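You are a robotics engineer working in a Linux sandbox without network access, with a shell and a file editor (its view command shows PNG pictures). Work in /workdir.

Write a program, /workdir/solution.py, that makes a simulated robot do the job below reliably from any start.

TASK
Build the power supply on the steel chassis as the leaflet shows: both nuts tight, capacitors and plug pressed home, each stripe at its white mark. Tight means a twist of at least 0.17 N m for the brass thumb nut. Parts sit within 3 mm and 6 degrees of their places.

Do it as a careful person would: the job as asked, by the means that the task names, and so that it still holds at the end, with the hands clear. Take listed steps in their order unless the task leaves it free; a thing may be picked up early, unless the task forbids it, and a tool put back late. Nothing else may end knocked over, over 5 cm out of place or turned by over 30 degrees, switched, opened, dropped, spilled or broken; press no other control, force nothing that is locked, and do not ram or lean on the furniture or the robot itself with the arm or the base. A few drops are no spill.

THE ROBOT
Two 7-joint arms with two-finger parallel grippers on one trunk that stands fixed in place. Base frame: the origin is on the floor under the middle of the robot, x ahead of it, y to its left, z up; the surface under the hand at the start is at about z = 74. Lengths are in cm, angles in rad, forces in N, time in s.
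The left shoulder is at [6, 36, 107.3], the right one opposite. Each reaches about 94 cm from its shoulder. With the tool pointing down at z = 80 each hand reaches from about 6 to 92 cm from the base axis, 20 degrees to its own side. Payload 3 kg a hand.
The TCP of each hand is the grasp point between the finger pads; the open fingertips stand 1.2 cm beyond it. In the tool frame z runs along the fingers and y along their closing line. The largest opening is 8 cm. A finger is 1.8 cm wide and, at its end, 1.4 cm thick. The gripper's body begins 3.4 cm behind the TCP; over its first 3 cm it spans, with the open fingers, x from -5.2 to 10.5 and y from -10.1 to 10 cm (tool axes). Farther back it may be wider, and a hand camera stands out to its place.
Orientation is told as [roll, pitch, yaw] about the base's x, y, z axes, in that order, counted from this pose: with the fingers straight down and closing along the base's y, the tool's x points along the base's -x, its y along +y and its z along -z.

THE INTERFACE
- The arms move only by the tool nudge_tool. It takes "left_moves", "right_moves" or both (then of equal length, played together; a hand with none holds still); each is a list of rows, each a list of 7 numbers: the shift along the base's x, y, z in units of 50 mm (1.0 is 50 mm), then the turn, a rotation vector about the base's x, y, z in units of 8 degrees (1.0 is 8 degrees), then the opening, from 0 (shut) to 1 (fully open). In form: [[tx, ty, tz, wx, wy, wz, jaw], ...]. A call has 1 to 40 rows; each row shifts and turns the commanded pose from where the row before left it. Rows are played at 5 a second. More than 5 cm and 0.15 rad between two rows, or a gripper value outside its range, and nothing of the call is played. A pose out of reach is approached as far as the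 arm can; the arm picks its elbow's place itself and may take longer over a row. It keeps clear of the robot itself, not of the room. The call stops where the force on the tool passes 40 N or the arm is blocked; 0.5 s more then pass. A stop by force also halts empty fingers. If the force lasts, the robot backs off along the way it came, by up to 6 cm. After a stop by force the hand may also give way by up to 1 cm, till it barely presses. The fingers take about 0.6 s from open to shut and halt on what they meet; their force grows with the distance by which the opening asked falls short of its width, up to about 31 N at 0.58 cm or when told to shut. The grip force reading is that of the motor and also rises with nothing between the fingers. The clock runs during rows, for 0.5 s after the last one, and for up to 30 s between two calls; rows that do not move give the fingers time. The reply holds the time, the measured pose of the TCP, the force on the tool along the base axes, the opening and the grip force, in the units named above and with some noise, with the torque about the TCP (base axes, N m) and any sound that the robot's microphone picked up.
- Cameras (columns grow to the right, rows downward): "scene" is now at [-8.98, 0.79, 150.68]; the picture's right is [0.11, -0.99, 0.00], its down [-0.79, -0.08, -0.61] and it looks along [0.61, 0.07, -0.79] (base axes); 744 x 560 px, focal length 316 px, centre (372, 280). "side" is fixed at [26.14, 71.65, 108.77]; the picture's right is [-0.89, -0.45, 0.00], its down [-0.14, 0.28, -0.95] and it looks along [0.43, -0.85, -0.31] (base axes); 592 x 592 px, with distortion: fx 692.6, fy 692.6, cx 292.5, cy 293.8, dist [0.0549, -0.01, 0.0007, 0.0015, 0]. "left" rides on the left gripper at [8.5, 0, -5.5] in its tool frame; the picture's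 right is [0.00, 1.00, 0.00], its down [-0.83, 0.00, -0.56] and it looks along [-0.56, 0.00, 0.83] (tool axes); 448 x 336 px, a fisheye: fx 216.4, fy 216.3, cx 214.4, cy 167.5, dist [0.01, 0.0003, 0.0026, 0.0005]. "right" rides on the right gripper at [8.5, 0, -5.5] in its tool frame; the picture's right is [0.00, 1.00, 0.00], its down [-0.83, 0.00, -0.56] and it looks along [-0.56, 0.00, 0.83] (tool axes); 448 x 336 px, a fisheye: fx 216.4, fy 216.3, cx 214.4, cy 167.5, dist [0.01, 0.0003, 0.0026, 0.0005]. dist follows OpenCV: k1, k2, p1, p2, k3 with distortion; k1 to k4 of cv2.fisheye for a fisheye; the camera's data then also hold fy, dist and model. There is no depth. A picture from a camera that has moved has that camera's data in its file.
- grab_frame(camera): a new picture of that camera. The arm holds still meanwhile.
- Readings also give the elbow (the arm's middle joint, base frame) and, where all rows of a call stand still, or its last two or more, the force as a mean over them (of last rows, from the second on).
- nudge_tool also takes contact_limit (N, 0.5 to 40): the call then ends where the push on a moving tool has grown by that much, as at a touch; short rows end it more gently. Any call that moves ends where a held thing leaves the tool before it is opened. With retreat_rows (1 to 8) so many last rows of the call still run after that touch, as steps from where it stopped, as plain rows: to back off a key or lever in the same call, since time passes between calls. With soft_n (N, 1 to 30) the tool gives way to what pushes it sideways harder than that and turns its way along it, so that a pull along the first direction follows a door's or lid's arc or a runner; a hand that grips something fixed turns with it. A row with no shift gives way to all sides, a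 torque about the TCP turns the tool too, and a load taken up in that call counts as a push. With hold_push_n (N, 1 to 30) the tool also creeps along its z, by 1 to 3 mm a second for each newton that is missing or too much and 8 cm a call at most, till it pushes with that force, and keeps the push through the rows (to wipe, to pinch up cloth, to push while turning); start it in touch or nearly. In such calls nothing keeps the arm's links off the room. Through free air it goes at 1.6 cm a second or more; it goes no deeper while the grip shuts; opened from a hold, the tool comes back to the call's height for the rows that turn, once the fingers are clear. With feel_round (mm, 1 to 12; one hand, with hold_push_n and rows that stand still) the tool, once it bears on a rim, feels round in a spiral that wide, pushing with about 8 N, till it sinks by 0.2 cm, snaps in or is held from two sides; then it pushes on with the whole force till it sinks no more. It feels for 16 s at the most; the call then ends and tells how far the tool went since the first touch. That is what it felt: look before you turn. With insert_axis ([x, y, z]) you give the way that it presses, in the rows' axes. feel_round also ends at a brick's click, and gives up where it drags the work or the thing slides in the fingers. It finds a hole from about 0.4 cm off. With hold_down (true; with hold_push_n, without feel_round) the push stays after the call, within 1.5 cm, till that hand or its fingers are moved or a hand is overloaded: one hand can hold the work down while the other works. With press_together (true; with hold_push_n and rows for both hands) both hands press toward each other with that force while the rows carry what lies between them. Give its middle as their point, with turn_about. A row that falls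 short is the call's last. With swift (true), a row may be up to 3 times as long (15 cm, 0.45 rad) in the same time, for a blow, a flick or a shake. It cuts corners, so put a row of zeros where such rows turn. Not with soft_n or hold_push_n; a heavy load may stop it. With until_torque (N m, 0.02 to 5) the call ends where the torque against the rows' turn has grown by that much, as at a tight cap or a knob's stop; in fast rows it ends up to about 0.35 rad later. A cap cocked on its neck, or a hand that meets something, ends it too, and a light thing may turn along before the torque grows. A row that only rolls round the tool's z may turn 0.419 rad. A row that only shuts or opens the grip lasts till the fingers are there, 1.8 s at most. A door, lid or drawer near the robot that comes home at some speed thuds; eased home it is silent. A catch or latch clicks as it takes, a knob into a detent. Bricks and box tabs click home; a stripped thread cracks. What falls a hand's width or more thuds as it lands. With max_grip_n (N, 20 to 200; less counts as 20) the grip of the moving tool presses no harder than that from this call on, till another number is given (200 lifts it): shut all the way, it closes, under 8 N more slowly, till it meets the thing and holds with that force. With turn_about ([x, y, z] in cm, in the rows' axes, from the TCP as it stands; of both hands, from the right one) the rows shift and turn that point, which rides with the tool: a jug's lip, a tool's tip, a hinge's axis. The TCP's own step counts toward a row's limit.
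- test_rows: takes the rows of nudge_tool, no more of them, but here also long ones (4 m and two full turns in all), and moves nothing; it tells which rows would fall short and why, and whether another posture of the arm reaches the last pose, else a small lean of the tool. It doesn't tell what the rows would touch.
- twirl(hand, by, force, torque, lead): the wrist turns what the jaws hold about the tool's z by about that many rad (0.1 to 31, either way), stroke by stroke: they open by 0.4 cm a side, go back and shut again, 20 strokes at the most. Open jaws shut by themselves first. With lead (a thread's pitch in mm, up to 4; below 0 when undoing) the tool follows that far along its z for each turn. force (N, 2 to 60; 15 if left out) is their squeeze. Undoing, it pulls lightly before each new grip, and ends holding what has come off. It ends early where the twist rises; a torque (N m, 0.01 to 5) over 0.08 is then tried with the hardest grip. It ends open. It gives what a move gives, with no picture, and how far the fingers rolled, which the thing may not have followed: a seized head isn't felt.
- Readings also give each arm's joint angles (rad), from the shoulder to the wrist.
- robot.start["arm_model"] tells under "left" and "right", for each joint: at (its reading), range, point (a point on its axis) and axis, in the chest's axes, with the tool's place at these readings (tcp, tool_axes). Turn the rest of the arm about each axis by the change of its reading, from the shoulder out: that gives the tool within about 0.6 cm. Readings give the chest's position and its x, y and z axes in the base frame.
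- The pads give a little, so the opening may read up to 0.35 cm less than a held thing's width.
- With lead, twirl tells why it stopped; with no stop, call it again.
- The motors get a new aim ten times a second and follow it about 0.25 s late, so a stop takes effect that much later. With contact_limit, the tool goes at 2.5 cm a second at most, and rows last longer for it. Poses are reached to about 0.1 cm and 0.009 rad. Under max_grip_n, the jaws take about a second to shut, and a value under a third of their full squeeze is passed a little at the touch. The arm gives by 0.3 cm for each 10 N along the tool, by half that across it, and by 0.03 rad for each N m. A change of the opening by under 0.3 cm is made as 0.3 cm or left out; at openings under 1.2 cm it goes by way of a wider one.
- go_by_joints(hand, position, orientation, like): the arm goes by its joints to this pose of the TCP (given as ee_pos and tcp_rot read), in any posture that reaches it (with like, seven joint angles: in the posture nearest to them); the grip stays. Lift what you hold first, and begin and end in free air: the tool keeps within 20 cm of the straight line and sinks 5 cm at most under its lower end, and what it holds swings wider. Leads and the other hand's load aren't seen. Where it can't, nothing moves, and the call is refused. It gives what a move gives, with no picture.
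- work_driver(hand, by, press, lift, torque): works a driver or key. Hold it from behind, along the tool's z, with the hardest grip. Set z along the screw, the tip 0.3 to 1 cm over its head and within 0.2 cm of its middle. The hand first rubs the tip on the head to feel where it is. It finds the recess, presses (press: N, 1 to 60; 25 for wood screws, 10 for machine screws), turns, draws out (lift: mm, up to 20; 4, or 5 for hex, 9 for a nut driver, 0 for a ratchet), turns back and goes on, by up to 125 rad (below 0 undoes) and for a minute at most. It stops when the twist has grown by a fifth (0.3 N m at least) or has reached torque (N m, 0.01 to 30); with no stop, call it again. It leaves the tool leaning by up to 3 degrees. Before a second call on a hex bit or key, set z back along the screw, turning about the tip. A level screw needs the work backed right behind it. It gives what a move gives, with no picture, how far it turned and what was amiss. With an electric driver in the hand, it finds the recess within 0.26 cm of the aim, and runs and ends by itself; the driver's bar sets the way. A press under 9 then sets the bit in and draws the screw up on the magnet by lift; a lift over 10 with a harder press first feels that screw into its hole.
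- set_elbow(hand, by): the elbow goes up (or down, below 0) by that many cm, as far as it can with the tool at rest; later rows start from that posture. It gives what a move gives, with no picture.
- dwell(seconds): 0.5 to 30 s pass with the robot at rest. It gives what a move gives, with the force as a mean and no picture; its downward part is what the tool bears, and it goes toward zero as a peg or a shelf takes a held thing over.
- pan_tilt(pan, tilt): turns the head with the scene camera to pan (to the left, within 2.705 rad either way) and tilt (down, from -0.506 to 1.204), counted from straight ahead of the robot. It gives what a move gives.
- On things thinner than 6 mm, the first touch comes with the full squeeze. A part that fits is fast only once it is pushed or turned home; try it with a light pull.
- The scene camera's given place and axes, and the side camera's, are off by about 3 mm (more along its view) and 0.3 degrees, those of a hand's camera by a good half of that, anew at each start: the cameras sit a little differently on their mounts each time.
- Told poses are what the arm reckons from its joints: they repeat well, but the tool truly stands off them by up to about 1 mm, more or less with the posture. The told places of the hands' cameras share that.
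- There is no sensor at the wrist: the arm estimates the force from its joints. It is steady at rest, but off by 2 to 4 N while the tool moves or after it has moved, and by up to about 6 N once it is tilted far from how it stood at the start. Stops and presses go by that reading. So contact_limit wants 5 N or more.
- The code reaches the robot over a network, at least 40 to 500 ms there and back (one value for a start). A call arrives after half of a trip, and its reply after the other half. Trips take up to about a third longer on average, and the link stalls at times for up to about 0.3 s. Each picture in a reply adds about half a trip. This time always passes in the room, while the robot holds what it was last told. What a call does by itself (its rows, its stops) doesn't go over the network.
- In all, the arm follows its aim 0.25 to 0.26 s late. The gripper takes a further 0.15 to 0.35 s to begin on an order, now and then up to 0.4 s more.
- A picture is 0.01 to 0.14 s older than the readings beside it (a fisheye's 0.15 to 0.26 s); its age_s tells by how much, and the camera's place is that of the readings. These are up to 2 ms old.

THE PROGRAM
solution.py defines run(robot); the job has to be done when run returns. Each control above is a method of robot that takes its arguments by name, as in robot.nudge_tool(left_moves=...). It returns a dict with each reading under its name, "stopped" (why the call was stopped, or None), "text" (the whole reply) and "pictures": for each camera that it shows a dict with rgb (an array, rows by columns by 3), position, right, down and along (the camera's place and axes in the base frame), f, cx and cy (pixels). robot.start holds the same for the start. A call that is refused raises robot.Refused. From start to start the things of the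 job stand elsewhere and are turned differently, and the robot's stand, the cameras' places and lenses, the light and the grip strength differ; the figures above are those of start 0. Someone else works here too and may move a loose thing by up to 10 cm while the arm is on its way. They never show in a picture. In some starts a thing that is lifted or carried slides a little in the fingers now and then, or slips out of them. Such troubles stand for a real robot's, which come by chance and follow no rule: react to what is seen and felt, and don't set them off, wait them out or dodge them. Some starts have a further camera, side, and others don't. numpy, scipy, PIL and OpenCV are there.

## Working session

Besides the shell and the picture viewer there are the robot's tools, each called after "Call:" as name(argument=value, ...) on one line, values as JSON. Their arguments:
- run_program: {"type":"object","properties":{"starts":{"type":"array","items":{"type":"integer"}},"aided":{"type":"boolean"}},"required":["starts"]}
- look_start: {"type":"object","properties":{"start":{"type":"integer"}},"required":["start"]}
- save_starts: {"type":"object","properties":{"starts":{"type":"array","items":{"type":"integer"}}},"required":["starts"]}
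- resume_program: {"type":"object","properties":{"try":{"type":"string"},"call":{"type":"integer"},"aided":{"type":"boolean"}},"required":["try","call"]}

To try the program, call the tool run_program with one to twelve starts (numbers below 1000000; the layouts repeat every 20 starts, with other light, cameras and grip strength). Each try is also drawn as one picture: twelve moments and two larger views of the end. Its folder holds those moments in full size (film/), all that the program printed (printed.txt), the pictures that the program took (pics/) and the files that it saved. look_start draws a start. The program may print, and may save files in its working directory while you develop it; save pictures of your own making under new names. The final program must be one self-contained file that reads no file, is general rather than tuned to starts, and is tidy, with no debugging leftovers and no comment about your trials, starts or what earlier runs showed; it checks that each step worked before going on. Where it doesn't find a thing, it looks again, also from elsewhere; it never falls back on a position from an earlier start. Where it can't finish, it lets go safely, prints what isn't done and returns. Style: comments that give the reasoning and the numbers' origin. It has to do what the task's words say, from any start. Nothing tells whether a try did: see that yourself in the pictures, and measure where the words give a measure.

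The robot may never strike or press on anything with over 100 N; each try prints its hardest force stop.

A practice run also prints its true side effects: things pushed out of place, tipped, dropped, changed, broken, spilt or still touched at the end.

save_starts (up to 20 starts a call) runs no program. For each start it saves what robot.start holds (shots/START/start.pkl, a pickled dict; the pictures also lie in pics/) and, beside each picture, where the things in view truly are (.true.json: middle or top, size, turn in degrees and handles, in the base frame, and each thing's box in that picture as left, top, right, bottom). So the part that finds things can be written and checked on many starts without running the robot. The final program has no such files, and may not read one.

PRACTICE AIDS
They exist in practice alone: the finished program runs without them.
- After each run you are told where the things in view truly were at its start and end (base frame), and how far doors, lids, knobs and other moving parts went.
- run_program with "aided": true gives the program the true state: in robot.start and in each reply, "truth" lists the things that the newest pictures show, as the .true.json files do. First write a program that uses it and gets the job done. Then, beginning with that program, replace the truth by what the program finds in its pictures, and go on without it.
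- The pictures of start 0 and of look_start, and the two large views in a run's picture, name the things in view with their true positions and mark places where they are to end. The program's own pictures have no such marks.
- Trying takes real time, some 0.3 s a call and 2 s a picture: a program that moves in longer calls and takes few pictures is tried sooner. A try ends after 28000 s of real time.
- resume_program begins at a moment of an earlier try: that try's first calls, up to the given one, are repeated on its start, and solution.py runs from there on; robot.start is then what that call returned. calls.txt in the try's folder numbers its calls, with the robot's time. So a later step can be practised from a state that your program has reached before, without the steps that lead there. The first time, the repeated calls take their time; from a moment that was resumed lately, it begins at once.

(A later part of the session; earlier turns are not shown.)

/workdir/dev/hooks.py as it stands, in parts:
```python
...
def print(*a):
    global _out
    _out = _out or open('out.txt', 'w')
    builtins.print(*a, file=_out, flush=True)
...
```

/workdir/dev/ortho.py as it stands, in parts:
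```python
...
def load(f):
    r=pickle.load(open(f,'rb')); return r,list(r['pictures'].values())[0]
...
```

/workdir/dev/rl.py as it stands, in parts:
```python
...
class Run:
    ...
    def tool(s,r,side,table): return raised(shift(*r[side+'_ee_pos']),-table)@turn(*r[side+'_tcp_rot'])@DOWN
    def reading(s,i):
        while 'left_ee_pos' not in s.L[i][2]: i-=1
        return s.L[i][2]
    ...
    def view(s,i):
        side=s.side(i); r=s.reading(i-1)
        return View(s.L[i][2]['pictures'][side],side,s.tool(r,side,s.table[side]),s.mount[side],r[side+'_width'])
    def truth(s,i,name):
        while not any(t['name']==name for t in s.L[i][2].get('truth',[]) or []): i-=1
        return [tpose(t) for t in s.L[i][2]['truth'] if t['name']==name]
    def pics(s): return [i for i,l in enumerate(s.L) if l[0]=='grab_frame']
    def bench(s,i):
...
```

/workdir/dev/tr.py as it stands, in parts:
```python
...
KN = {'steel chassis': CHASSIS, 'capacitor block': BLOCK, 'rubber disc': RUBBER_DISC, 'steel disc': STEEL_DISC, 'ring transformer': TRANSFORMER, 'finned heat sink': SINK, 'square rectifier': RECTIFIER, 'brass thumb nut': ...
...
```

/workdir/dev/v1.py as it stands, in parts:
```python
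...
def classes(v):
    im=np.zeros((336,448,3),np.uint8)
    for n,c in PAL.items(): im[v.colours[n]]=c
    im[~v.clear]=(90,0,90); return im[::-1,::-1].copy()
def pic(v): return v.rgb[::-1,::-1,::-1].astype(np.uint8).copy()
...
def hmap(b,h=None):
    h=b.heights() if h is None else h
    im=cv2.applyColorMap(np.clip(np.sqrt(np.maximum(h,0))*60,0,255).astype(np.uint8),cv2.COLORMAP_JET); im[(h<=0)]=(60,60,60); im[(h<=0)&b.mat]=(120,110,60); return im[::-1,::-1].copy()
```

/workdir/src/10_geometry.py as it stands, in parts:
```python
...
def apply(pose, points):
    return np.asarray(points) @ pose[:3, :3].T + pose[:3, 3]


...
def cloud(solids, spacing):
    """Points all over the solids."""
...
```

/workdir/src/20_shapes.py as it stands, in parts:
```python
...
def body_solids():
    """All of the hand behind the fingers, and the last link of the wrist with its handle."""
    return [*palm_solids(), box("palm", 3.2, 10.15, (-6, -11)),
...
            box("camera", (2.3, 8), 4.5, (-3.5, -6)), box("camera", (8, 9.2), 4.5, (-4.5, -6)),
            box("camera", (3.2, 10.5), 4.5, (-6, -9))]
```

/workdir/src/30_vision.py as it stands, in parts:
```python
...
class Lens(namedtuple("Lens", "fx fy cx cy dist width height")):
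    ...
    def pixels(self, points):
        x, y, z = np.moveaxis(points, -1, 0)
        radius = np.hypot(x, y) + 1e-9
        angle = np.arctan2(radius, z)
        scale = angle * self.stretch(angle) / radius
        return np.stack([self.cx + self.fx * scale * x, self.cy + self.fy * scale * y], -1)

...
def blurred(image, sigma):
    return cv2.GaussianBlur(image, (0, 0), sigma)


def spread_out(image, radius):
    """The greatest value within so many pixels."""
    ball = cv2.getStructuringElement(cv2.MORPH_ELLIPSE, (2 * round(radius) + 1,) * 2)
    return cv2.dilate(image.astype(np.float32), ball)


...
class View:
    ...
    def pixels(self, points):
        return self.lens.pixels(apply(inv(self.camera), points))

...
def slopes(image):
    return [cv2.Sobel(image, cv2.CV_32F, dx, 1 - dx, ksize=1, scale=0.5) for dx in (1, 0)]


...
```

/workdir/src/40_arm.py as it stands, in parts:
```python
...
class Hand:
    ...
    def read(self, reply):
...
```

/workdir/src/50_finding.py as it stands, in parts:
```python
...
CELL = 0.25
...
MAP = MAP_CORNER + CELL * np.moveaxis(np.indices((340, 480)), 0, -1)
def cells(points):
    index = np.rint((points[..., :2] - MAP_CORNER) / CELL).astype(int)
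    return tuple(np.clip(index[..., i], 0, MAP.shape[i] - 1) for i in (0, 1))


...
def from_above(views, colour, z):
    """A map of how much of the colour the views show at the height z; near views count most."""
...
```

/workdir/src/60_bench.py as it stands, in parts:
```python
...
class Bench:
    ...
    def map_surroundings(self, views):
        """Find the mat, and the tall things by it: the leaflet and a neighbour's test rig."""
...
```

View /workdir/tmp/m.png

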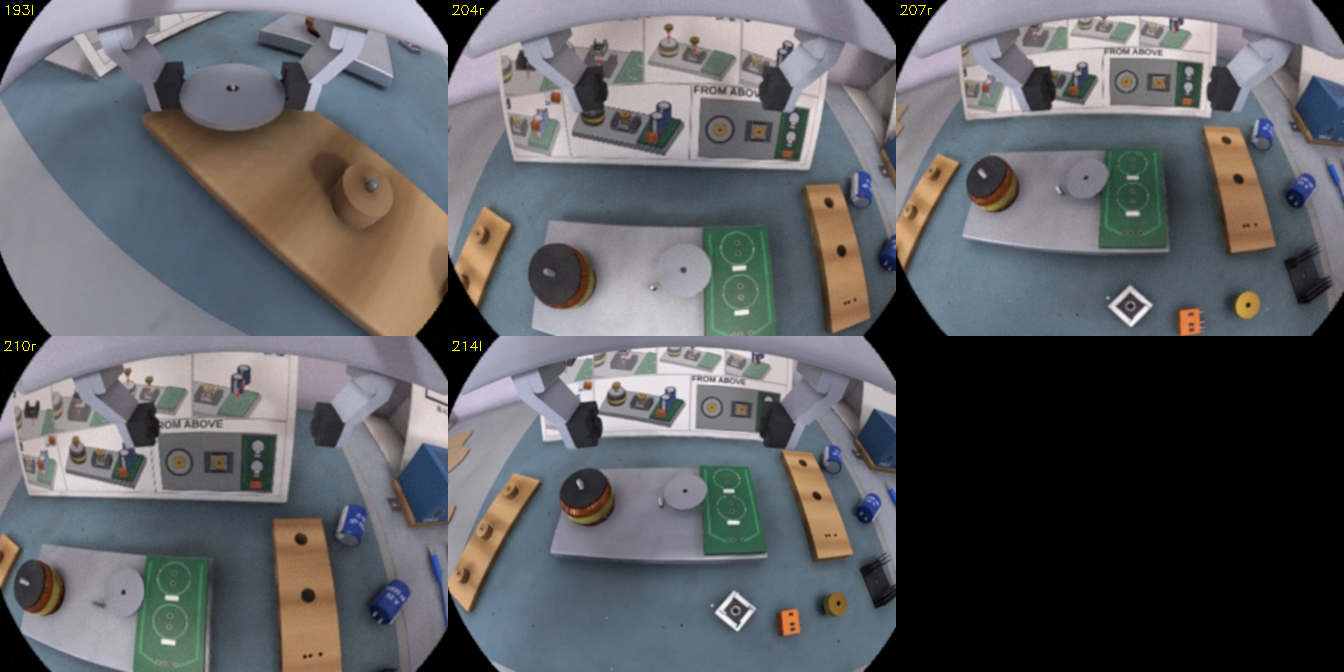

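```bash
cd /workdir && python3 - <<'E'
import glob,pickle,re,numpy as np
for f in sorted(glob.glob('runs/01[0-9]*/out.txt')):
    s=open(f).read(); n=s.count('====='); ev=re.findall(r'\[(\d+) \w+ t=([\d.]+)\] the held thing left the tool.*\nSetback: the (.*) slipped',s)
    sl=len([l for l in s.split('\n') if 'SLID' in l and l.rstrip().endswith(']')])
    if ev or sl:
        L=pickle.load(open(f.replace('out.txt','log.pk'),'rb')); o=[]
        for i,t,name in ev:
            k=L[int(i)][1]; sd='left' if 'left_moves' in k else 'right'; j=int(i)-1
            while 'left_ee_pos' not in L[j][2]: j-=1
            o.append(f"{name[:7]}#{i} {np.round(L[j][2][sd+'_ee_pos'])}->{np.round(L[int(i)][2][sd+'_ee_pos'])}")
        print(f[5:-8],n,'slid',sl,'; '.join(o))
    else: print(f[5:-8],n,end=' | ')
E
sed -n 260,345p src/30_vision.py
```

```text
010_start14 0 | 010_start2 0 | 011_start14 0 | 012_start21 4 | 012_start22 7 | 012_start28 1 | 013_start21 4 | 013_start22 6 slid 3 
013_start28 3 | 014_start21 19 slid 10 
014_start22 19 slid 7 
014_start28 14 slid 3 
015_start22 0 | 017_start21 9 | 017_start22 0 | 017_start28 8 slid 1 
017_start39 7 | 018_start0 8 slid 1 
018_start1 7 slid 1 
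018_start19 7 | 018_start2 17 slid 2 
018_start8 21 slid 8 
019_start40 22 slid 0 transfo#141 [46. 10. 77.]->[56. -0. 82.]; rectifi#321 [73.  7. 77.]->[69.  5. 80.]; thumb n#470 [ 49. -21.  78.]->[ 55. -14.  82.]; capacit#818 [ 67. -12.  80.]->[ 67. -11.  81.]
019_start42 8 slid 0 steel d#195 [55. 27. 78.]->[54. -3. 83.]
019_start43 21 slid 0 transfo#156 [32. 10. 77.]->[40.  1. 81.]; capacit#697 [ 32. -19.  78.]->[ 37. -16.  82.]
019_start44 26 | 019_start48 8 slid 0 thumb n#405 [44. 10. 80.]->[44. 10. 81.]
019_start51 55 | 019_start55 18 | 019_start57 13 | 019_start58 8 | 019_start59 28 | 

Fit = namedtuple("Fit", "pose gain share information")


def fit(solids, guess, views, spread, frame=None, shrinks=(2, 1), rounds=6):
    """Move a drawing of the solids from the guess until it lies on the pictures.

    spread says how far the guess may be off along and about the axes of frame (by default the
    base's axes at the thing's origin). Gives the pose, how many of the edges it explains, their
    share of all, and the inverse covariance of the six steps.
    """
    frame = shift(*guess[:3, 3]) if frame is None else frame
    prior = np.diag(1 / np.maximum(spread, 1e-5) ** 2)
    steps, pose, information, patches = np.zeros(6), guess, np.zeros((6, 6)), []
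    for shrink in shrinks:
        patches = [p for p in (Patch(view, solids, pose, shrink) for view in views) if p.usable]
        for _ in range(rounds if patches else 0):
            axes = np.zeros((6, 6))
            axes[:3, :3] = frame[:3, :3]
            axes[3:, 3:] = frame[:3, :3] @ np.c_[turn(0, *steps[4:])[:3, :2], [0, 0, 1]]
            parts = [p.equations(solids, pose, apply(frame, steps[:3])) for p in patches]
            information = axes.T @ sum(part[0] for part in parts) @ axes
            pull = axes.T @ sum(part[1] for part in parts) - prior @ steps
            # The fitted shading takes up part of a miss, so the plain step falls short.
            step = 1.2 * np.linalg.solve(information + prior, pull)
            steps += step
            pose = frame @ shift(*steps[:3]) @ turn(*steps[3:]) @ inv(frame) @ guess
            if step @ information @ step < 0.1:
                break
    gain, edges = sum((p.agreement(solids, pose) for p in patches), np.array([0.0, 10.0]))
    return Fit(pose, gain, gain / edges, information)



def edge_field(view):
    """Each pixel's edge, as a vector at twice its angle: the same in any light, on any background."""
    across, down = slopes(blurred(view.rgb, 1.0))
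    doubled = np.dstack([dot(across, across) - dot(down, down), 2 * dot(across, down)])
    size = norm(doubled, axis=-1)
    return doubled / (blurred(size, 2) + 4 * np.median(size[view.clear]))[..., None]


def track_slide(solids, held, before, after):
    """How a part has slid between the pads from one view to another, by where its edges went.

    held is its pose in the tool's axes in the first view. Gives the slide in those axes, and
    the share of its edges that is found again with that slide and without any.
    """
    own, hand = (before.faces_and_depth(shape, pose)[1]
                 for shape, pose in ((solids, before.tool @ held), (before.hand, before.tool)))
    own = np.where(own < 1e3, own, -spread_out(-own, 2))
    shown = (own < -spread_out(-hand, 2)) & (spread_out(before.covered | after.covered, 2) == 0)
    old, new = edge_field(before) * shown[..., None], edge_field(after)
    v, u = np.unravel_index(np.argsort(norm(old, axis=-1), None)[-900::2], own.shape)
    mount = inv(before.tool) @ before.camera
    points = apply(mount, before.lens.rays(u, v).T * np.minimum(own[v, u], 20)[:, None])
    middle = points.mean(0)

    def poses(slides):
        """Slides are along x, along z, and a tip about the closing line."""
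        pose = np.tile(np.eye(4), (len(slides), 1, 1))
        pose[:, :3, :3] = Rotation.from_rotvec(np.outer(slides[:, 2], Y)).as_matrix()
        pose[:, [0, 2], 3] = slides[:, :2]
        return shift(*middle) @ pose @ shift(*-middle)

    def found_again(slides, field):
        seen = (inv(mount) @ poses(slides)).astype(np.float32)
        seen = points.astype(np.float32) @ seen[:, :3, :3].transpose(0, 2, 1) + seen[:, None, :3, 3]
        there = cv2.remap(field, before.lens.pixels(seen).astype(np.float32), None, cv2.INTER_LINEAR)
        return np.tensordot(there, old[v, u]) / np.square(old[v, u]).sum()

    # From a grid of about two pixels, the best twenty are refined by ever smaller steps. Of
    # slides that look alike from the camera, the one straight down is the likeliest.
    step = np.array([0.12, 0.12, 0.08])
    slides = step * list(product(range(-12, 13), range(-10, 18), range(-6, 7)))
    down_x, _, down_z = after.tool[2, :3]
    for blur in 1.5, 1, 0.5, 0.1:
        oddness = 0.15 * (abs(slides @ [down_z, -down_x, 0]) + abs(slides[:, 2]))
        best = slides[np.argsort(oddness - found_again(slides, blurred(new, blur)))[:20]]
        step = step / 2
        slides = best[:, None] + step * list(product(range(-2, 3), repeat=3))
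        slides = np.unique(slides.reshape(-1, 3).round(5), axis=0)
    return poses(best)[0], *found_again(np.array([best[0], np.zeros(3)]), new)
```

```bash
cd /workdir && grep -l "left the tool" runs/*/out.txt runs/*/printed.txt | tr '\n' ' '; python3 - <<'E'
import glob,pickle,re,numpy as np
for f in sorted(glob.glob('runs/01[0-9]*/log.pk')):
    L=pickle.load(open(f,'rb'))
    for i,(n,k,r) in enumerate(L):
        if 'left the tool' in (r.get('stopped') or ''):
            sd='left' if 'left_moves' in k else 'right'
            j=i
            while not(L[j][0]=='nudge_tool' and L[j][2][sd+'_grasp_force']<5): j-=1
            print(f[5:-7],i,'w',L[i-1][2].get(sd+'_width'),r[sd+'_width'],'g',L[i-1][2].get(sd+'_grasp_force'),r[sd+'_grasp_force'],'held for',round(r['time']-L[j][2]['time'],1),'next',L[i+1][2].get(sd+'_width'),r['stopped'][:60],[l for l in r['text'].split('\n') if 'heard' in l])
E
grep -h " hold \| SLID " runs/019_start4[023]/out.txt | sed 's/.*\(hold\|SLID\) \(....\).*err\[\([^]]*\)\].*/\2 \3/' | awk '{ if ($2*$2+$3*$3+$4*$4>0.04) print }' | tr '\n' ';'
```

```text
runs/012_start22/out.txt runs/013_start22/out.txt runs/014_start22/out.txt runs/018_start8/out.txt runs/019_start40/out.txt runs/019_start42/out.txt runs/019_start43/out.txt runs/019_start48/out.txt 012_start22 76 w 5.62 0.0 g 36.3 6.6 held for 9.7 next None stopped in row 12 (left hand): the held thing left the tool; []
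013_start22 200 w None 3.82 g None 0.1 held for 0.0 next 0.0 stopped in row 12 (left hand): the held thing left the tool; []
014_start22 270 w 4.4 3.4 g 36.3 0.1 held for 0.0 next 0.0 stopped in row 4 (left hand): the held thing left the tool;  []
018_start8 457 w 2.94 1.86 g 39.4 0.1 held for 0.0 next 2.79 stopped in row 25 (right hand): the held thing left the tool []
018_start8 622 w 2.31 0.0 g 40.6 30.8 held for 26.7 next 0.99 stopped in row 9 (left hand): the held thing left the tool;  []
018_start8 989 w 2.31 0.0 g 40.1 30.9 held for 36.0 next 0.99 stopped in row 6 (left hand): the held thing left the tool;  []
018_start8 1091 w 2.31 0.0 g 40.1 30.8 held for 29.3 next 0.99 stopped in row 9 (left hand): the held thing left the tool;  []
019_start40 141 w 5.81 0.0 g 27.2 21.0 held for 9.1 next 0.0 stopped in row 10 (left hand): the held thing left the tool; []
019_start40 321 w 2.83 0.0 g 26.7 20.2 held for 7.7 next 0.0 stopped in row 7 (left hand): the held thing left the tool;  []
019_start40 470 w 2.43 0.0 g 27.4 15.3 held for 8.0 next 0.0 stopped in row 7 (left hand): the held thing left the tool;  []
019_start40 818 w 3.0 0.0 g 27.8 0.1 held for 0.0 next 0.0 stopped in row 4 (right hand): the held thing left the tool; []
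019_start42 195 w 4.55 1.01 g 44.2 0.1 held for 0.0 next 0.0 stopped in row 16 (left hand): the held thing left the tool; []
019_start43 156 w 5.62 0.24 g 37.1 0.0 held for 0.0 next 0.0 stopped in row 7 (left hand): the held thing left the tool;  []
019_start43 697 w 2.88 0.0 g 36.5 28.6 held for 7.1 next 0.0 stopped in row 6 (right hand): the held thing left the tool; []
019_start48 405 w None 0.0 g None 17.8 held for 5.3 next 0.0 stopped in row 5 (left hand): the held thing left the tool;  []
capa .22 -.61 -.00;
```

```bash
cd /workdir && sed -n 75,117p src/20_shapes.py; cat > tmp/q2.py <<'E'
exec(open('/workdir/dev/rl.py').read())
R=Run('runs/019_start44')
print({t['name']:(t['centre'],t['size'],t['yaw']) for l in R.L[:40] for t in l[2].get('truth',[]) or [] if t['name'] not in KN})
b=R.bench(731); b.map_surroundings([R.view(i) for i in R.pics()[:8]])
r=R.reading(733); tool=R.tool(r,'right',74); print(tool[:3,3],r['right_tcp_rot'],R.reading(732)['right_wrist_force'],R.reading(732)['right_moment'],r['right_wrist_force'],r['right_moment'])
im=hmap(b)
for p in apply(tool,cloud(body_solids(),1.3)):
    i,j=cells(p); im[339-i,479-j]=(255,255,255) if p[2]<13 else (0,0,0)
v=R.view(R.pics()[3]); p=pic(v)
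for z,c in((0,(0,255,0)),(12,(0,0,255))):
    e=MAP[(b.fixtures>11)&(cv2.erode(b.fixtures,np.ones((3,3)))<1)]
    for u,w in v.pixels(np.c_[e,np.full(len(e),z)]).astype(int):
        if 0<=u<448 and 0<=w<336: p[335-w,447-u]=c
cv2.imwrite('tmp/m.png',cv2.resize(np.hstack([im[:336],p]),None,fx=1.4,fy=1.4))
E
python3 tmp/q2.py
```

```text
def nut_solids():
    return [rod("head", 1.266, (1.48, 2.4)), rod("shank", 0.51, (0, 1.48)), spot("hole", 0.257, 2.4)]


def capacitor_solids():
    """The stripe faces -y, as the white marks lie; it is drawn as a thinner rod that peeps out."""
    return [rod("sleeve", 1.49, (0.08, 4.12)), rod("sleeve", 1.41, (0, 4.2)), spot("lid", 1.17, 4.2),
            rod("stripe", 1.35, (0.19, 4.01), y=-0.17, faceted=False),
            box("tab", 0.465, (-0.79, -1.49), around(4.2, 0.02), False),
            *(rod("pin", 0.07, (-0.6, 0), y=y, faceted=False) for y in (-0.5, 0.5))]


def plug_solids():
    """The wire entries face -y, off the board's edge."""
    solids = [box("body", 1.183, 0.671, (0, 1.79))]
    for x in PLUG_PINS:
        solids += [rod("pin", 0.07, (-0.69, 0), x, faceted=False), spot("screw", 0.165, 1.79, x),
                   box("entry", around(x, 0.177), around(-0.671, 0.002), (0.535, 1.025), False)]
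    return solids


def finger_solids(opening):
    """In the tool's axes; a finger thickens toward its root."""
    solids = []
    for side in (-1, 1):
        face = side * opening / 2
        solids += [box("pad", 0.92, (face - side * 0.05, face + side * 1.5), (-0.8, 1.22)),
                   box("neck", 1.05, (face + side * 0.2, face + side * 2.2), (-0.6, -1.8)),
                   box("root", 1.1, (face + side * 0.2, face + side * 2.8), (-1.5, -3.4))]
    return solids


def palm_solids():
    return [box("palm", 2.3, 10.15, (-3.35, -6))]


def body_solids():
    """All of the hand behind the fingers, and the last link of the wrist with its handle."""
    return [*palm_solids(), box("palm", 3.2, 10.15, (-6, -11)),
            box("socket", (-5.25, -2.3), 2, (-4.5, -9)), rod("wrist", 6, (-11, -29)),
            box("handle", (-9.3, -4), 2.4, (-12, -14.5)),
            box("camera", (2.3, 8), 4.5, (-3.5, -6)), box("camera", (8, 9.2), 4.5, (-4.5, -6)),
            box("camera", (3.2, 10.5), 4.5, (-6, -9))]Traceback (most recent call last):
  File "/workdir/tmp/q2.py", line 3, in <module>
    print({t['name']:(t['centre'],t['size'],t['yaw']) for l in R.L[:40] for t in l[2].get('truth',[]) or [] if t['name'] not in KN})
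                                  ~^^^^^^^^
KeyError: 'size'
```

View /workdir/tmp/m.png

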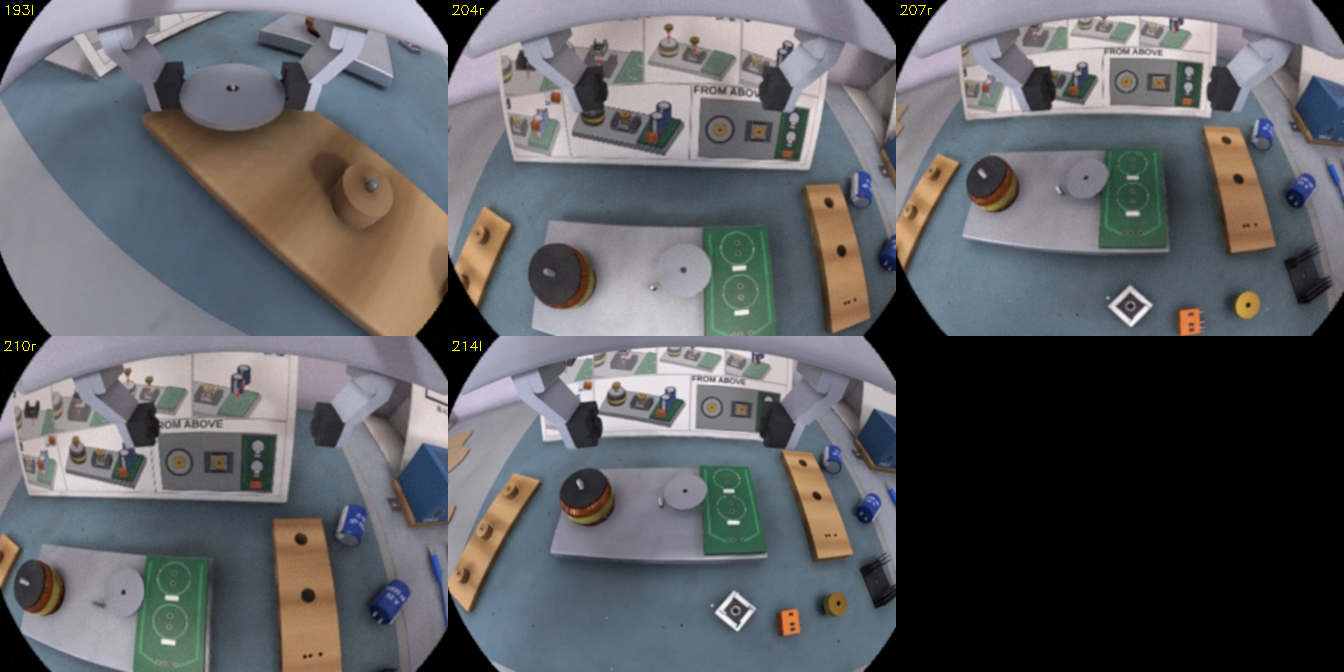

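```bash
cd /workdir && sed -i "s/(t\['centre'\],t\['size'\],t\['yaw'\])/(t['centre'],t['yaw'])/" tmp/q2.py && python3 tmp/q2.py
```

```text
Traceback (most recent call last):
  File "/workdir/tmp/q2.py", line 3, in <module>
    print({t['name']:(t['centre'],t['yaw']) for l in R.L[:40] for t in l[2].get('truth',[]) or [] if t['name'] not in KN})
                                  ~^^^^^^^
KeyError: 'yaw'
```

```bash
cd /workdir && sed -i "s/(t\['centre'\],t\['yaw'\])/t['centre']/" tmp/q2.py && python3 tmp/q2.py
```

```text
{'leaflet': [71.1, 2.1, 87.3], 'peg board': [48.0, 25.6, 75.3], 'blue banana plug': [50.7, -40.6, 74.6], 'brown mailer front wall': [33.0, 63.0, 74.1], 'brown mailer right front ear': [33.1, 51.4, 74.1], 'brown mailer': [42.5, 63.0, 74.1], 'brown mailer left front ear': [33.1, 74.7, 74.1], 'blue banana lead': [38.5, -43.2, 74.3], 'red banana lead': [38.5, -55.2, 74.3], 'brown mailer right inner wall': [42.5, 42.1, 74.1], 'brown mailer right wall top': [42.5, 46.0, 74.1], 'red banana plug': [50.7, -57.8, 74.6]}
[ 57.23 -29.52   3.61] [0.009, 0.033, 2.157] [0.3, 3.0, 0.8] [-0.58, -0.17, 0.03] [-2.5, -0.3, -1.9] [0.05, -0.34, 0.0]
```

View /workdir/tmp/m.png

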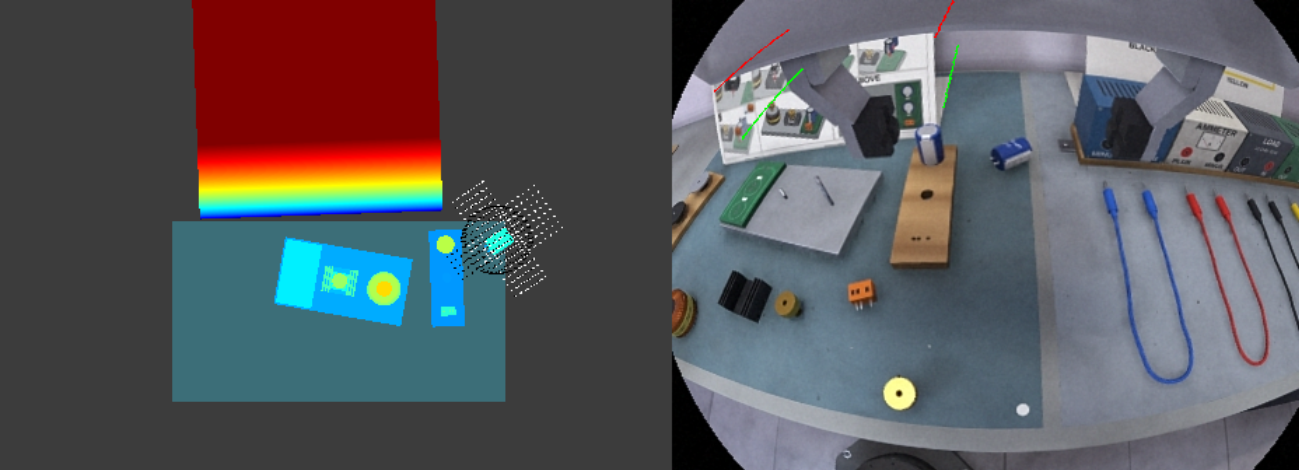

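```bash
cd /workdir && cat tmp/f1.py | head -30; ls runs | tr '\n' ' ' | cut -c1-1500; cat > tmp/q3.py <<'E'
exec(open('/workdir/dev/rl.py').read())
ims=[]
for d in ('019_start44','019_start58','019_start42'):
    R=Run('runs/'+d); V=[R.view(i) for i in R.pics()[:8]]
    m=lambda c:(np.clip(from_above(V,c,1.5),0,1)*255).astype(np.uint8)[::-1,::-1]
    ims.append(np.hstack([pic(V[0]),classes(V[0]),np.dstack([m('blue'),m('mat'),m('wood')])[:336]]))
cv2.imwrite('tmp/m.png',np.vstack(ims))
E
python3 tmp/q3.py
```

```text
exec(open('/workdir/dev/v1.py').read())
ims=[]
def trace(w,thing,found):
    f=sorted(filter(None,found),key=lambda s:-s.score); e=[err(s.kind,s.pose,T) for s in f]
    print(thing.kind.name[:4],(f'{f[0].score:.2f}/{max([s.score for s,x in zip(f,e) if x[0]>1.5],default=0):.2f}'.replace('0.','.')+(f' BAD e{e[0][0]:.1f} a{e[0][1]:.0f}' if e[0][0]>.5 or e[0][1]>3 else '')) if f else 'NONE',end=' ')
for k in sys.argv[2:]:
    views=[];T=[]
    for f in sorted(glob.glob(f'runs/005_start{k}/survey_*.pkl')):
        r,v=oldview(f); views.append(v); T+=r['truth']
    t0=time.time(); b=Bench(); b.map_surroundings(views); b.search(views,b.lost()); print(k,round(time.time()-t0,1)); ims.append(hmap(b))
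tile(ims,3,f'tmp/m{sys.argv[1]}.png')
002_start2 003_start2 004_start7 005_start0 005_start12 005_start15 005_start4 005_start6 005_start9 006_start10 007_start12 008_start16 008_start3 008_start5 008_start6 009_start1 009_start16 010_start14 010_start2 011_start14 012_start21 012_start22 012_start28 013_start21 013_start22 013_start28 014_start21 014_start22 014_start28 015_start22 016_start19 017_start21 017_start22 017_start28 017_start39 018_start0 018_start1 018_start19 018_start2 018_start8 019_start40 019_start42 019_start43 019_start44 019_start48 019_start51 019_start55 019_start57 019_start58 019_start59 
```

View /workdir/tmp/m.png

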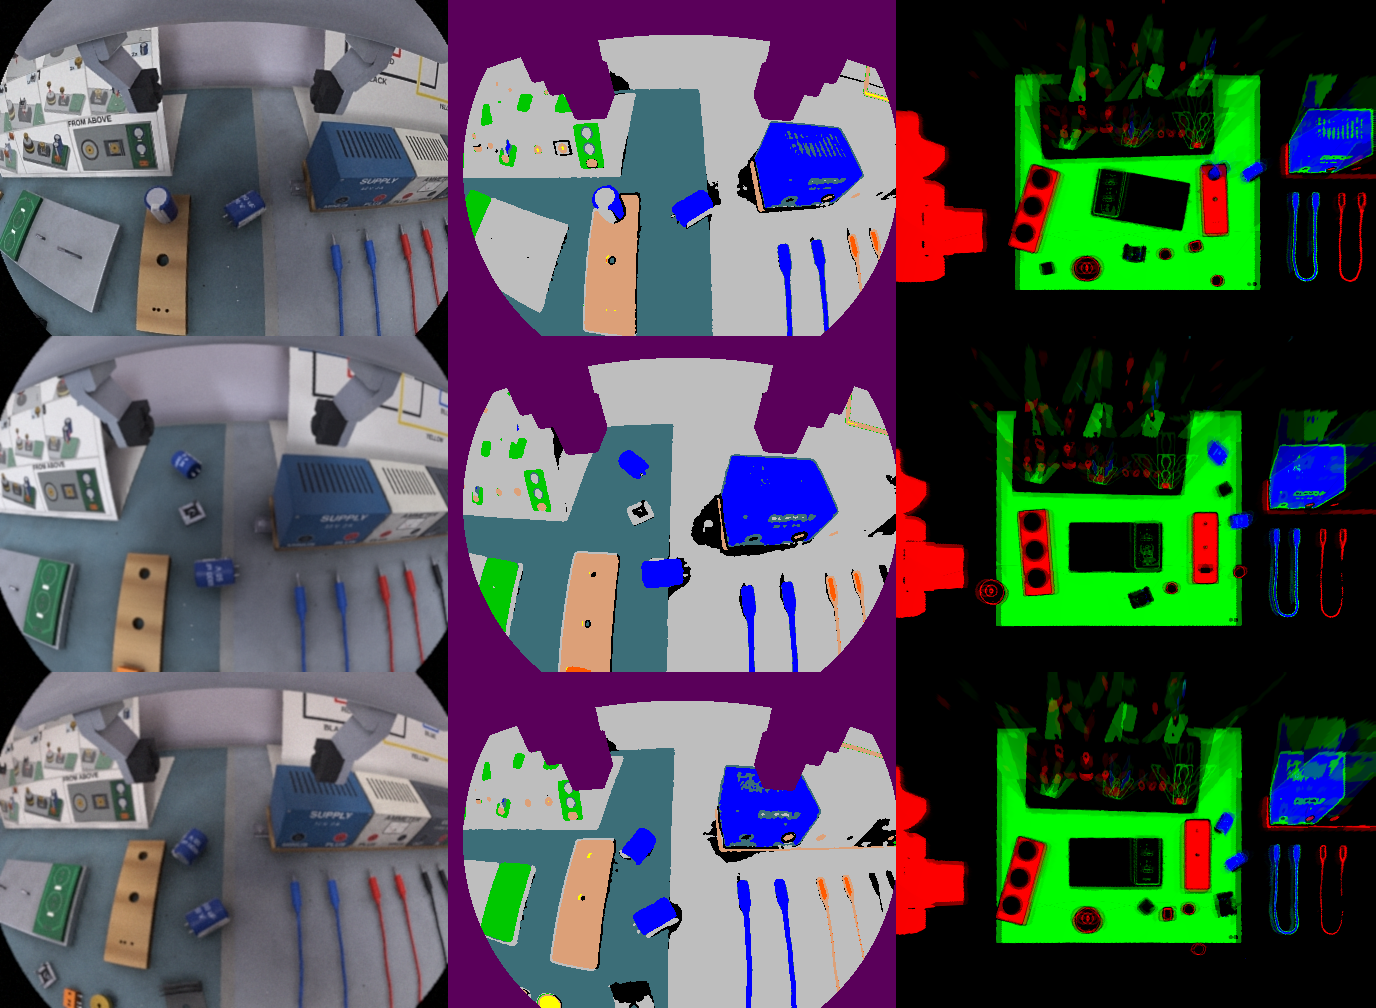

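```bash
cd /workdir && cp -r src old/src_c6 && cat src/10_geometry.py | sed -n 1,131p | grep -v '^$' | head -120; sed -n 1,74p src/20_shapes.py | grep -v '^$'
```

```text
from collections import namedtuple
from contextlib import suppress
from copy import copy
from functools import lru_cache, partial
from itertools import product
import cv2
import numpy as np
from numpy.linalg import inv, norm
from scipy.optimize import least_squares
from scipy.spatial.transform import Rotation
# ---------------------------------------------------------------------------- poses
# Lengths are in cm, angles in rad, forces in N. A pose is a 4 x 4 matrix, in the base's axes
# but with z counted from the table's top.
DEG, FULL_TURN = np.pi / 180, 2 * np.pi
def shift(x, y, z):
    pose = np.eye(4)
    pose[:3, 3] = x, y, z
    return pose
def turn(x=0.0, y=0.0, z=0.0):
    """A turn about x, then y, then z."""
    pose = np.eye(4)
    pose[:3, :3] = Rotation.from_euler("xyz", [x, y, z]).as_matrix()
    return pose
def placed(pose, point):
    """The same attitude at another point."""
    pose = pose.copy()
    pose[:3, 3] = point
    return pose
def raised(pose, height):
    return shift(0, 0, height) @ pose
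def at_height(pose, z):
    return raised(pose, z - pose[2, 3])
def apply(pose, points):
    return np.asarray(points) @ pose[:3, :3].T + pose[:3, 3]
def difference(a, b):
    """The shift and the rotation vector that lead from pose b to pose a."""
    return np.r_[a[:3, 3] - b[:3, 3], Rotation.from_matrix(a[:3, :3] @ b[:3, :3].T).as_rotvec()]
def stepped(pose, step):
    """The pose after a step as difference() gives it."""
    pose = shift(*step[:3]) @ pose
    pose[:3, :3] = Rotation.from_rotvec(step[3:]).as_matrix() @ pose[:3, :3]
    return pose
def apart(a, b):
    """The distance of two poses, seen from above."""
    return norm(a[:2, 3] - b[:2, 3])
def heading(pose, axis=0):
    return np.arctan2(pose[1, axis], pose[0, axis])
def tilt(pose):
    return np.arccos(np.clip(pose[2, 2], -1, 1))
def wrap(angle, period=2 * np.pi):
    return (angle + period / 2) % period - period / 2
DOWN = turn(y=np.pi)   # the tool with its fingers down and its camera toward the robot
FULL_OPENING = 8.0
# A solid is a box, or the upright cylinder inside it. Faces of one paint are taken to have
# about the same colour; a faceted solid is lit differently on faces that look different ways.
Solid = namedtuple("Solid", "low high round paint faceted")
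def box(paint, x, y, z, faceted=True):
    """x, y and z are ranges; a single number h stands for -h to h."""
    ends = np.array([(-e, e) if np.isscalar(e) else sorted(e) for e in (x, y, z)], np.float32)
    return Solid(ends[:, 0], ends[:, 1], False, paint, faceted)
def around(middle, half):
    return middle - half, middle + half
def rod(paint, radius, z, x=0.0, y=0.0, faceted=True):
    return box(paint, around(x, radius), around(y, radius), z, faceted)._replace(round=True)
def spot(paint, radius, z, x=0.0, y=0.0, layer=1):
    """A round print, or a hole's mouth, on a face at height z; higher layers cover lower."""
    return rod(paint, radius, around(z, 0.002 * layer), x, y, faceted=False)
def bounds(solids):
    return np.min([s.low for s in solids], 0), np.max([s.high for s in solids], 0)
def corners(solid):
    """Points whose hull is the solid."""
    angles = np.arange(16) * np.pi / 8
    rim = np.c_[np.cos(angles), np.sin(angles)] if solid.round else product((-1, 1), repeat=2)
    unit = np.array([(x, y, z) for x, y in rim for z in (-1, 1)])
    return solid.low + (unit + 1) / 2 * (solid.high - solid.low)
def cloud(solids, spacing):
    """Points all over the solids."""
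    points = []
    for solid in solids:
        counts = np.ceil((solid.high - solid.low) / spacing).astype(int) + 1
        unit = np.array(list(product(*(np.linspace(-1, 1, n) for n in counts))))
        unit = unit[(abs(unit) == 1).any(1)]
        if solid.round:
            unit[:, :2] /= np.maximum(norm(unit[:, :2], axis=1, keepdims=True), 1)
        points.append(solid.low + (unit + 1) / 2 * (solid.high - solid.low))
    return np.vstack(points)
# ---------------------------------------------------------------------------- shapes
# The kit's sizes, as measured in close pictures. Each part's origin is the middle of its foot;
# that of the chassis is on the table, under the middle of its circuit board.
PLATE_TOP, BOARD_TOP, BLOCK_TOP, PEG_TOP = 1.6, 2.4, 1.4, 2.2
LONG_STUD, SHORT_STUD = (-15.4, 0, 6.2), (-7.4, 0, 3.4)   # their tips, on the chassis
CAPACITOR_SEATS, PLUG_SEAT = (3.5, -0.5), -4.3            # along the chassis's y
CAPACITOR_RESTS, PLUG_REST = (0.0, 6.0), -5.8             # along the wooden block's y
PLUG_PINS = -0.762, -0.254, 0.762                         # 5.08 mm pitch; the gap is the key
def chassis_solids():
    """The plate's edges are bevelled; this is the sharp box that looks most like it."""
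    return [box("steel", around(-8, 11.41), 5.92, (0.4, 1.57)), box("green", 3.1, 5.6, (1.57, BOARD_TOP)),
            *(rod("stud", 0.24, (1.57, z), x, faceted=False) for x, _, z in (LONG_STUD, SHORT_STUD))]
def board_print():
    """The top of the circuit board, then the flat marks on it."""
    top, flat = BOARD_TOP, around(BOARD_TOP, 0.002)
    solids = [box("face", 2.95, (-5.4, 5.45), flat),
              *(box("track", around(x, 0.115), (-3.7, 5), flat, False) for x in (-2.5, 2.5))]
    holes = [(x, PLUG_SEAT) for x in PLUG_PINS]
    for y in CAPACITOR_SEATS:
        solids += [spot("ring", 1.565, top, y=y), spot("inside", 1.505, top, y=y, layer=2),
                   box("white", 0.62, around(y - 1.85, 0.215), flat, False)]
        holes += [(0, y - 0.5), (0, y + 0.5)]
    for x, y in holes:
        solids += [spot("pad", 0.223, top, x, y, layer=3), spot("hole", 0.143, top, x, y, layer=4)]
    return solids
def block_print():
    """The top of the wooden block, then the mouths of its holes."""
    return [box("face", 2.5, 8.2, around(BLOCK_TOP, 0.002)),
            *(spot(f"rest {y}", 0.735, BLOCK_TOP, y=y) for y in CAPACITOR_RESTS),
            *(spot("holes", 0.205, BLOCK_TOP, x, PLUG_REST) for x in PLUG_PINS)]
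def block_solids():
    return [box("wood", 2.8, 8.5, (0, BLOCK_TOP)), *block_print()[1:]]
def disc_solids(radius):
    return [rod("disc", radius, (0, 0.29), faceted=False), spot("hole", 0.29, 0.29)]
def transformer_solids():
    """The winding's rounded edge is drawn in steps."""
    edge, height = 0.68, 3.0
    steps = [(2.21 + edge * np.cos(angle), edge * (1 - np.sin(angle)))
             for angle in np.radians([10, 30, 45, 60, 75, 90])]
    return [*(rod("copper", radius, (z, height - z), faceted=False) for radius, z in steps),
            rod("tape", 2.91, (1.05, 2.02), faceted=False), spot("core", 1.34, height),
            spot("eye", 0.47, height, layer=2), spot("hole", 0.23, height, layer=3)]
def sink_solids():
    return [box("base", 2.84, 2.195, (0, 0.21)), spot("hole", 0.35, 0.21),
            *(box("fin", around(side * x, 0.07), 2.2, (0, 2.06))
              for side in (-1, 1) for x in (1.68, 2.22, 2.78))]
def rectifier_solids():
    top, tabs = 0.865, (0.865, 1.87)
    solids = [box("case", 1.42, 1.42, (0, top)), box("core", 0.945, 0.945, around(top, 0.002), False),
              spot("eye", 0.41, top, layer=2), spot("hole", 0.33, top, layer=3)]
    for side in (-1, 1):
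        solids += [box("tab", (side * 0.6, side * 1.24), around(side, 0.04), tabs),
                   box("tab", around(-side, 0.04), (side * 0.6, side * 1.24), tabs)]
    return solids
```

```bash
cd /workdir && cat > tmp/q4.py <<'E'
exec(open('/workdir/dev/rl.py').read())
R=Run('runs/019_start42'); b=R.bench(210); b.map_surroundings([R.view(i) for i in R.pics()[:8]])
def rims(views,radius,z):
    across,down=slopes(from_above(views,'light',z)); edges=(across+1j*down)**2
    edges/=blurred(abs(edges),1.5)+0.01**2
    r=int(radius/CELL)+3; y,x=(np.indices((2*r+1,)*2)-r)*CELL; off=x+1j*y
    w=np.exp(-((abs(off)-radius)/0.25)**2); k=w*np.exp(2j*np.angle(off))/w.sum()
    return cv2.filter2D(edges.real,-1,k.real)+cv2.filter2D(edges.imag,-1,k.imag)
ims=[]
for ids in((204,207,210),(214,217,221)):
    V=[R.view(min(R.pics(),key=lambda p:abs(p-i))) for i in ids]
    for z in (0.3,1.9,2.7):
        s=rims(V,2.4,z); s*= (spread_out(b.mat,40)>0)&(b.fixtures<3); o=[]; t=s.copy()
        for _ in range(5):
            c=np.unravel_index(t.argmax(),t.shape); o.append((MAP[c].tolist(),round(float(t[c]),2))); t[norm(MAP-MAP[c],axis=-1)<2]=0
        print(z,o)
print(R.truth(210,'steel disc')[0][:3,3])
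E
python3 tmp/q4.py
```

```text
0.3 [([53.25, 16.25], 0.73), ([54.5, 3.0], 0.73), ([61.5, -21.75], 0.65), ([55.75, 26.25], 0.65), ([42.0, -22.5], 0.64)]
1.9 [([54.25, 2.0], 0.75), ([53.25, 15.0], 0.66), ([60.5, -20.5], 0.65), ([52.25, 12.0], 0.64), ([55.25, 24.5], 0.64)]
2.7 [([54.0, 2.0], 0.75), ([53.0, 15.0], 0.75), ([59.75, -14.5], 0.7), ([55.5, -3.75], 0.65), ([55.0, 23.5], 0.62)]
0.3 [([56.5, 16.5], 0.78), ([49.0, 31.0], 0.74), ([42.75, -22.5], 0.73), ([53.0, -2.75], 0.62), ([48.25, 28.25], 0.62)]
1.9 [([55.0, 15.25], 0.83), ([54.25, 1.75], 0.75), ([54.75, 24.25], 0.69), ([47.25, 26.5], 0.66), ([60.0, -20.5], 0.65)]
2.7 [([53.75, 2.0], 0.86), ([54.5, 14.5], 0.79), ([59.25, -19.75], 0.74), ([59.0, -14.75], 0.72), ([54.0, 23.5], 0.68)]
[54.   1.9  1.4]
```

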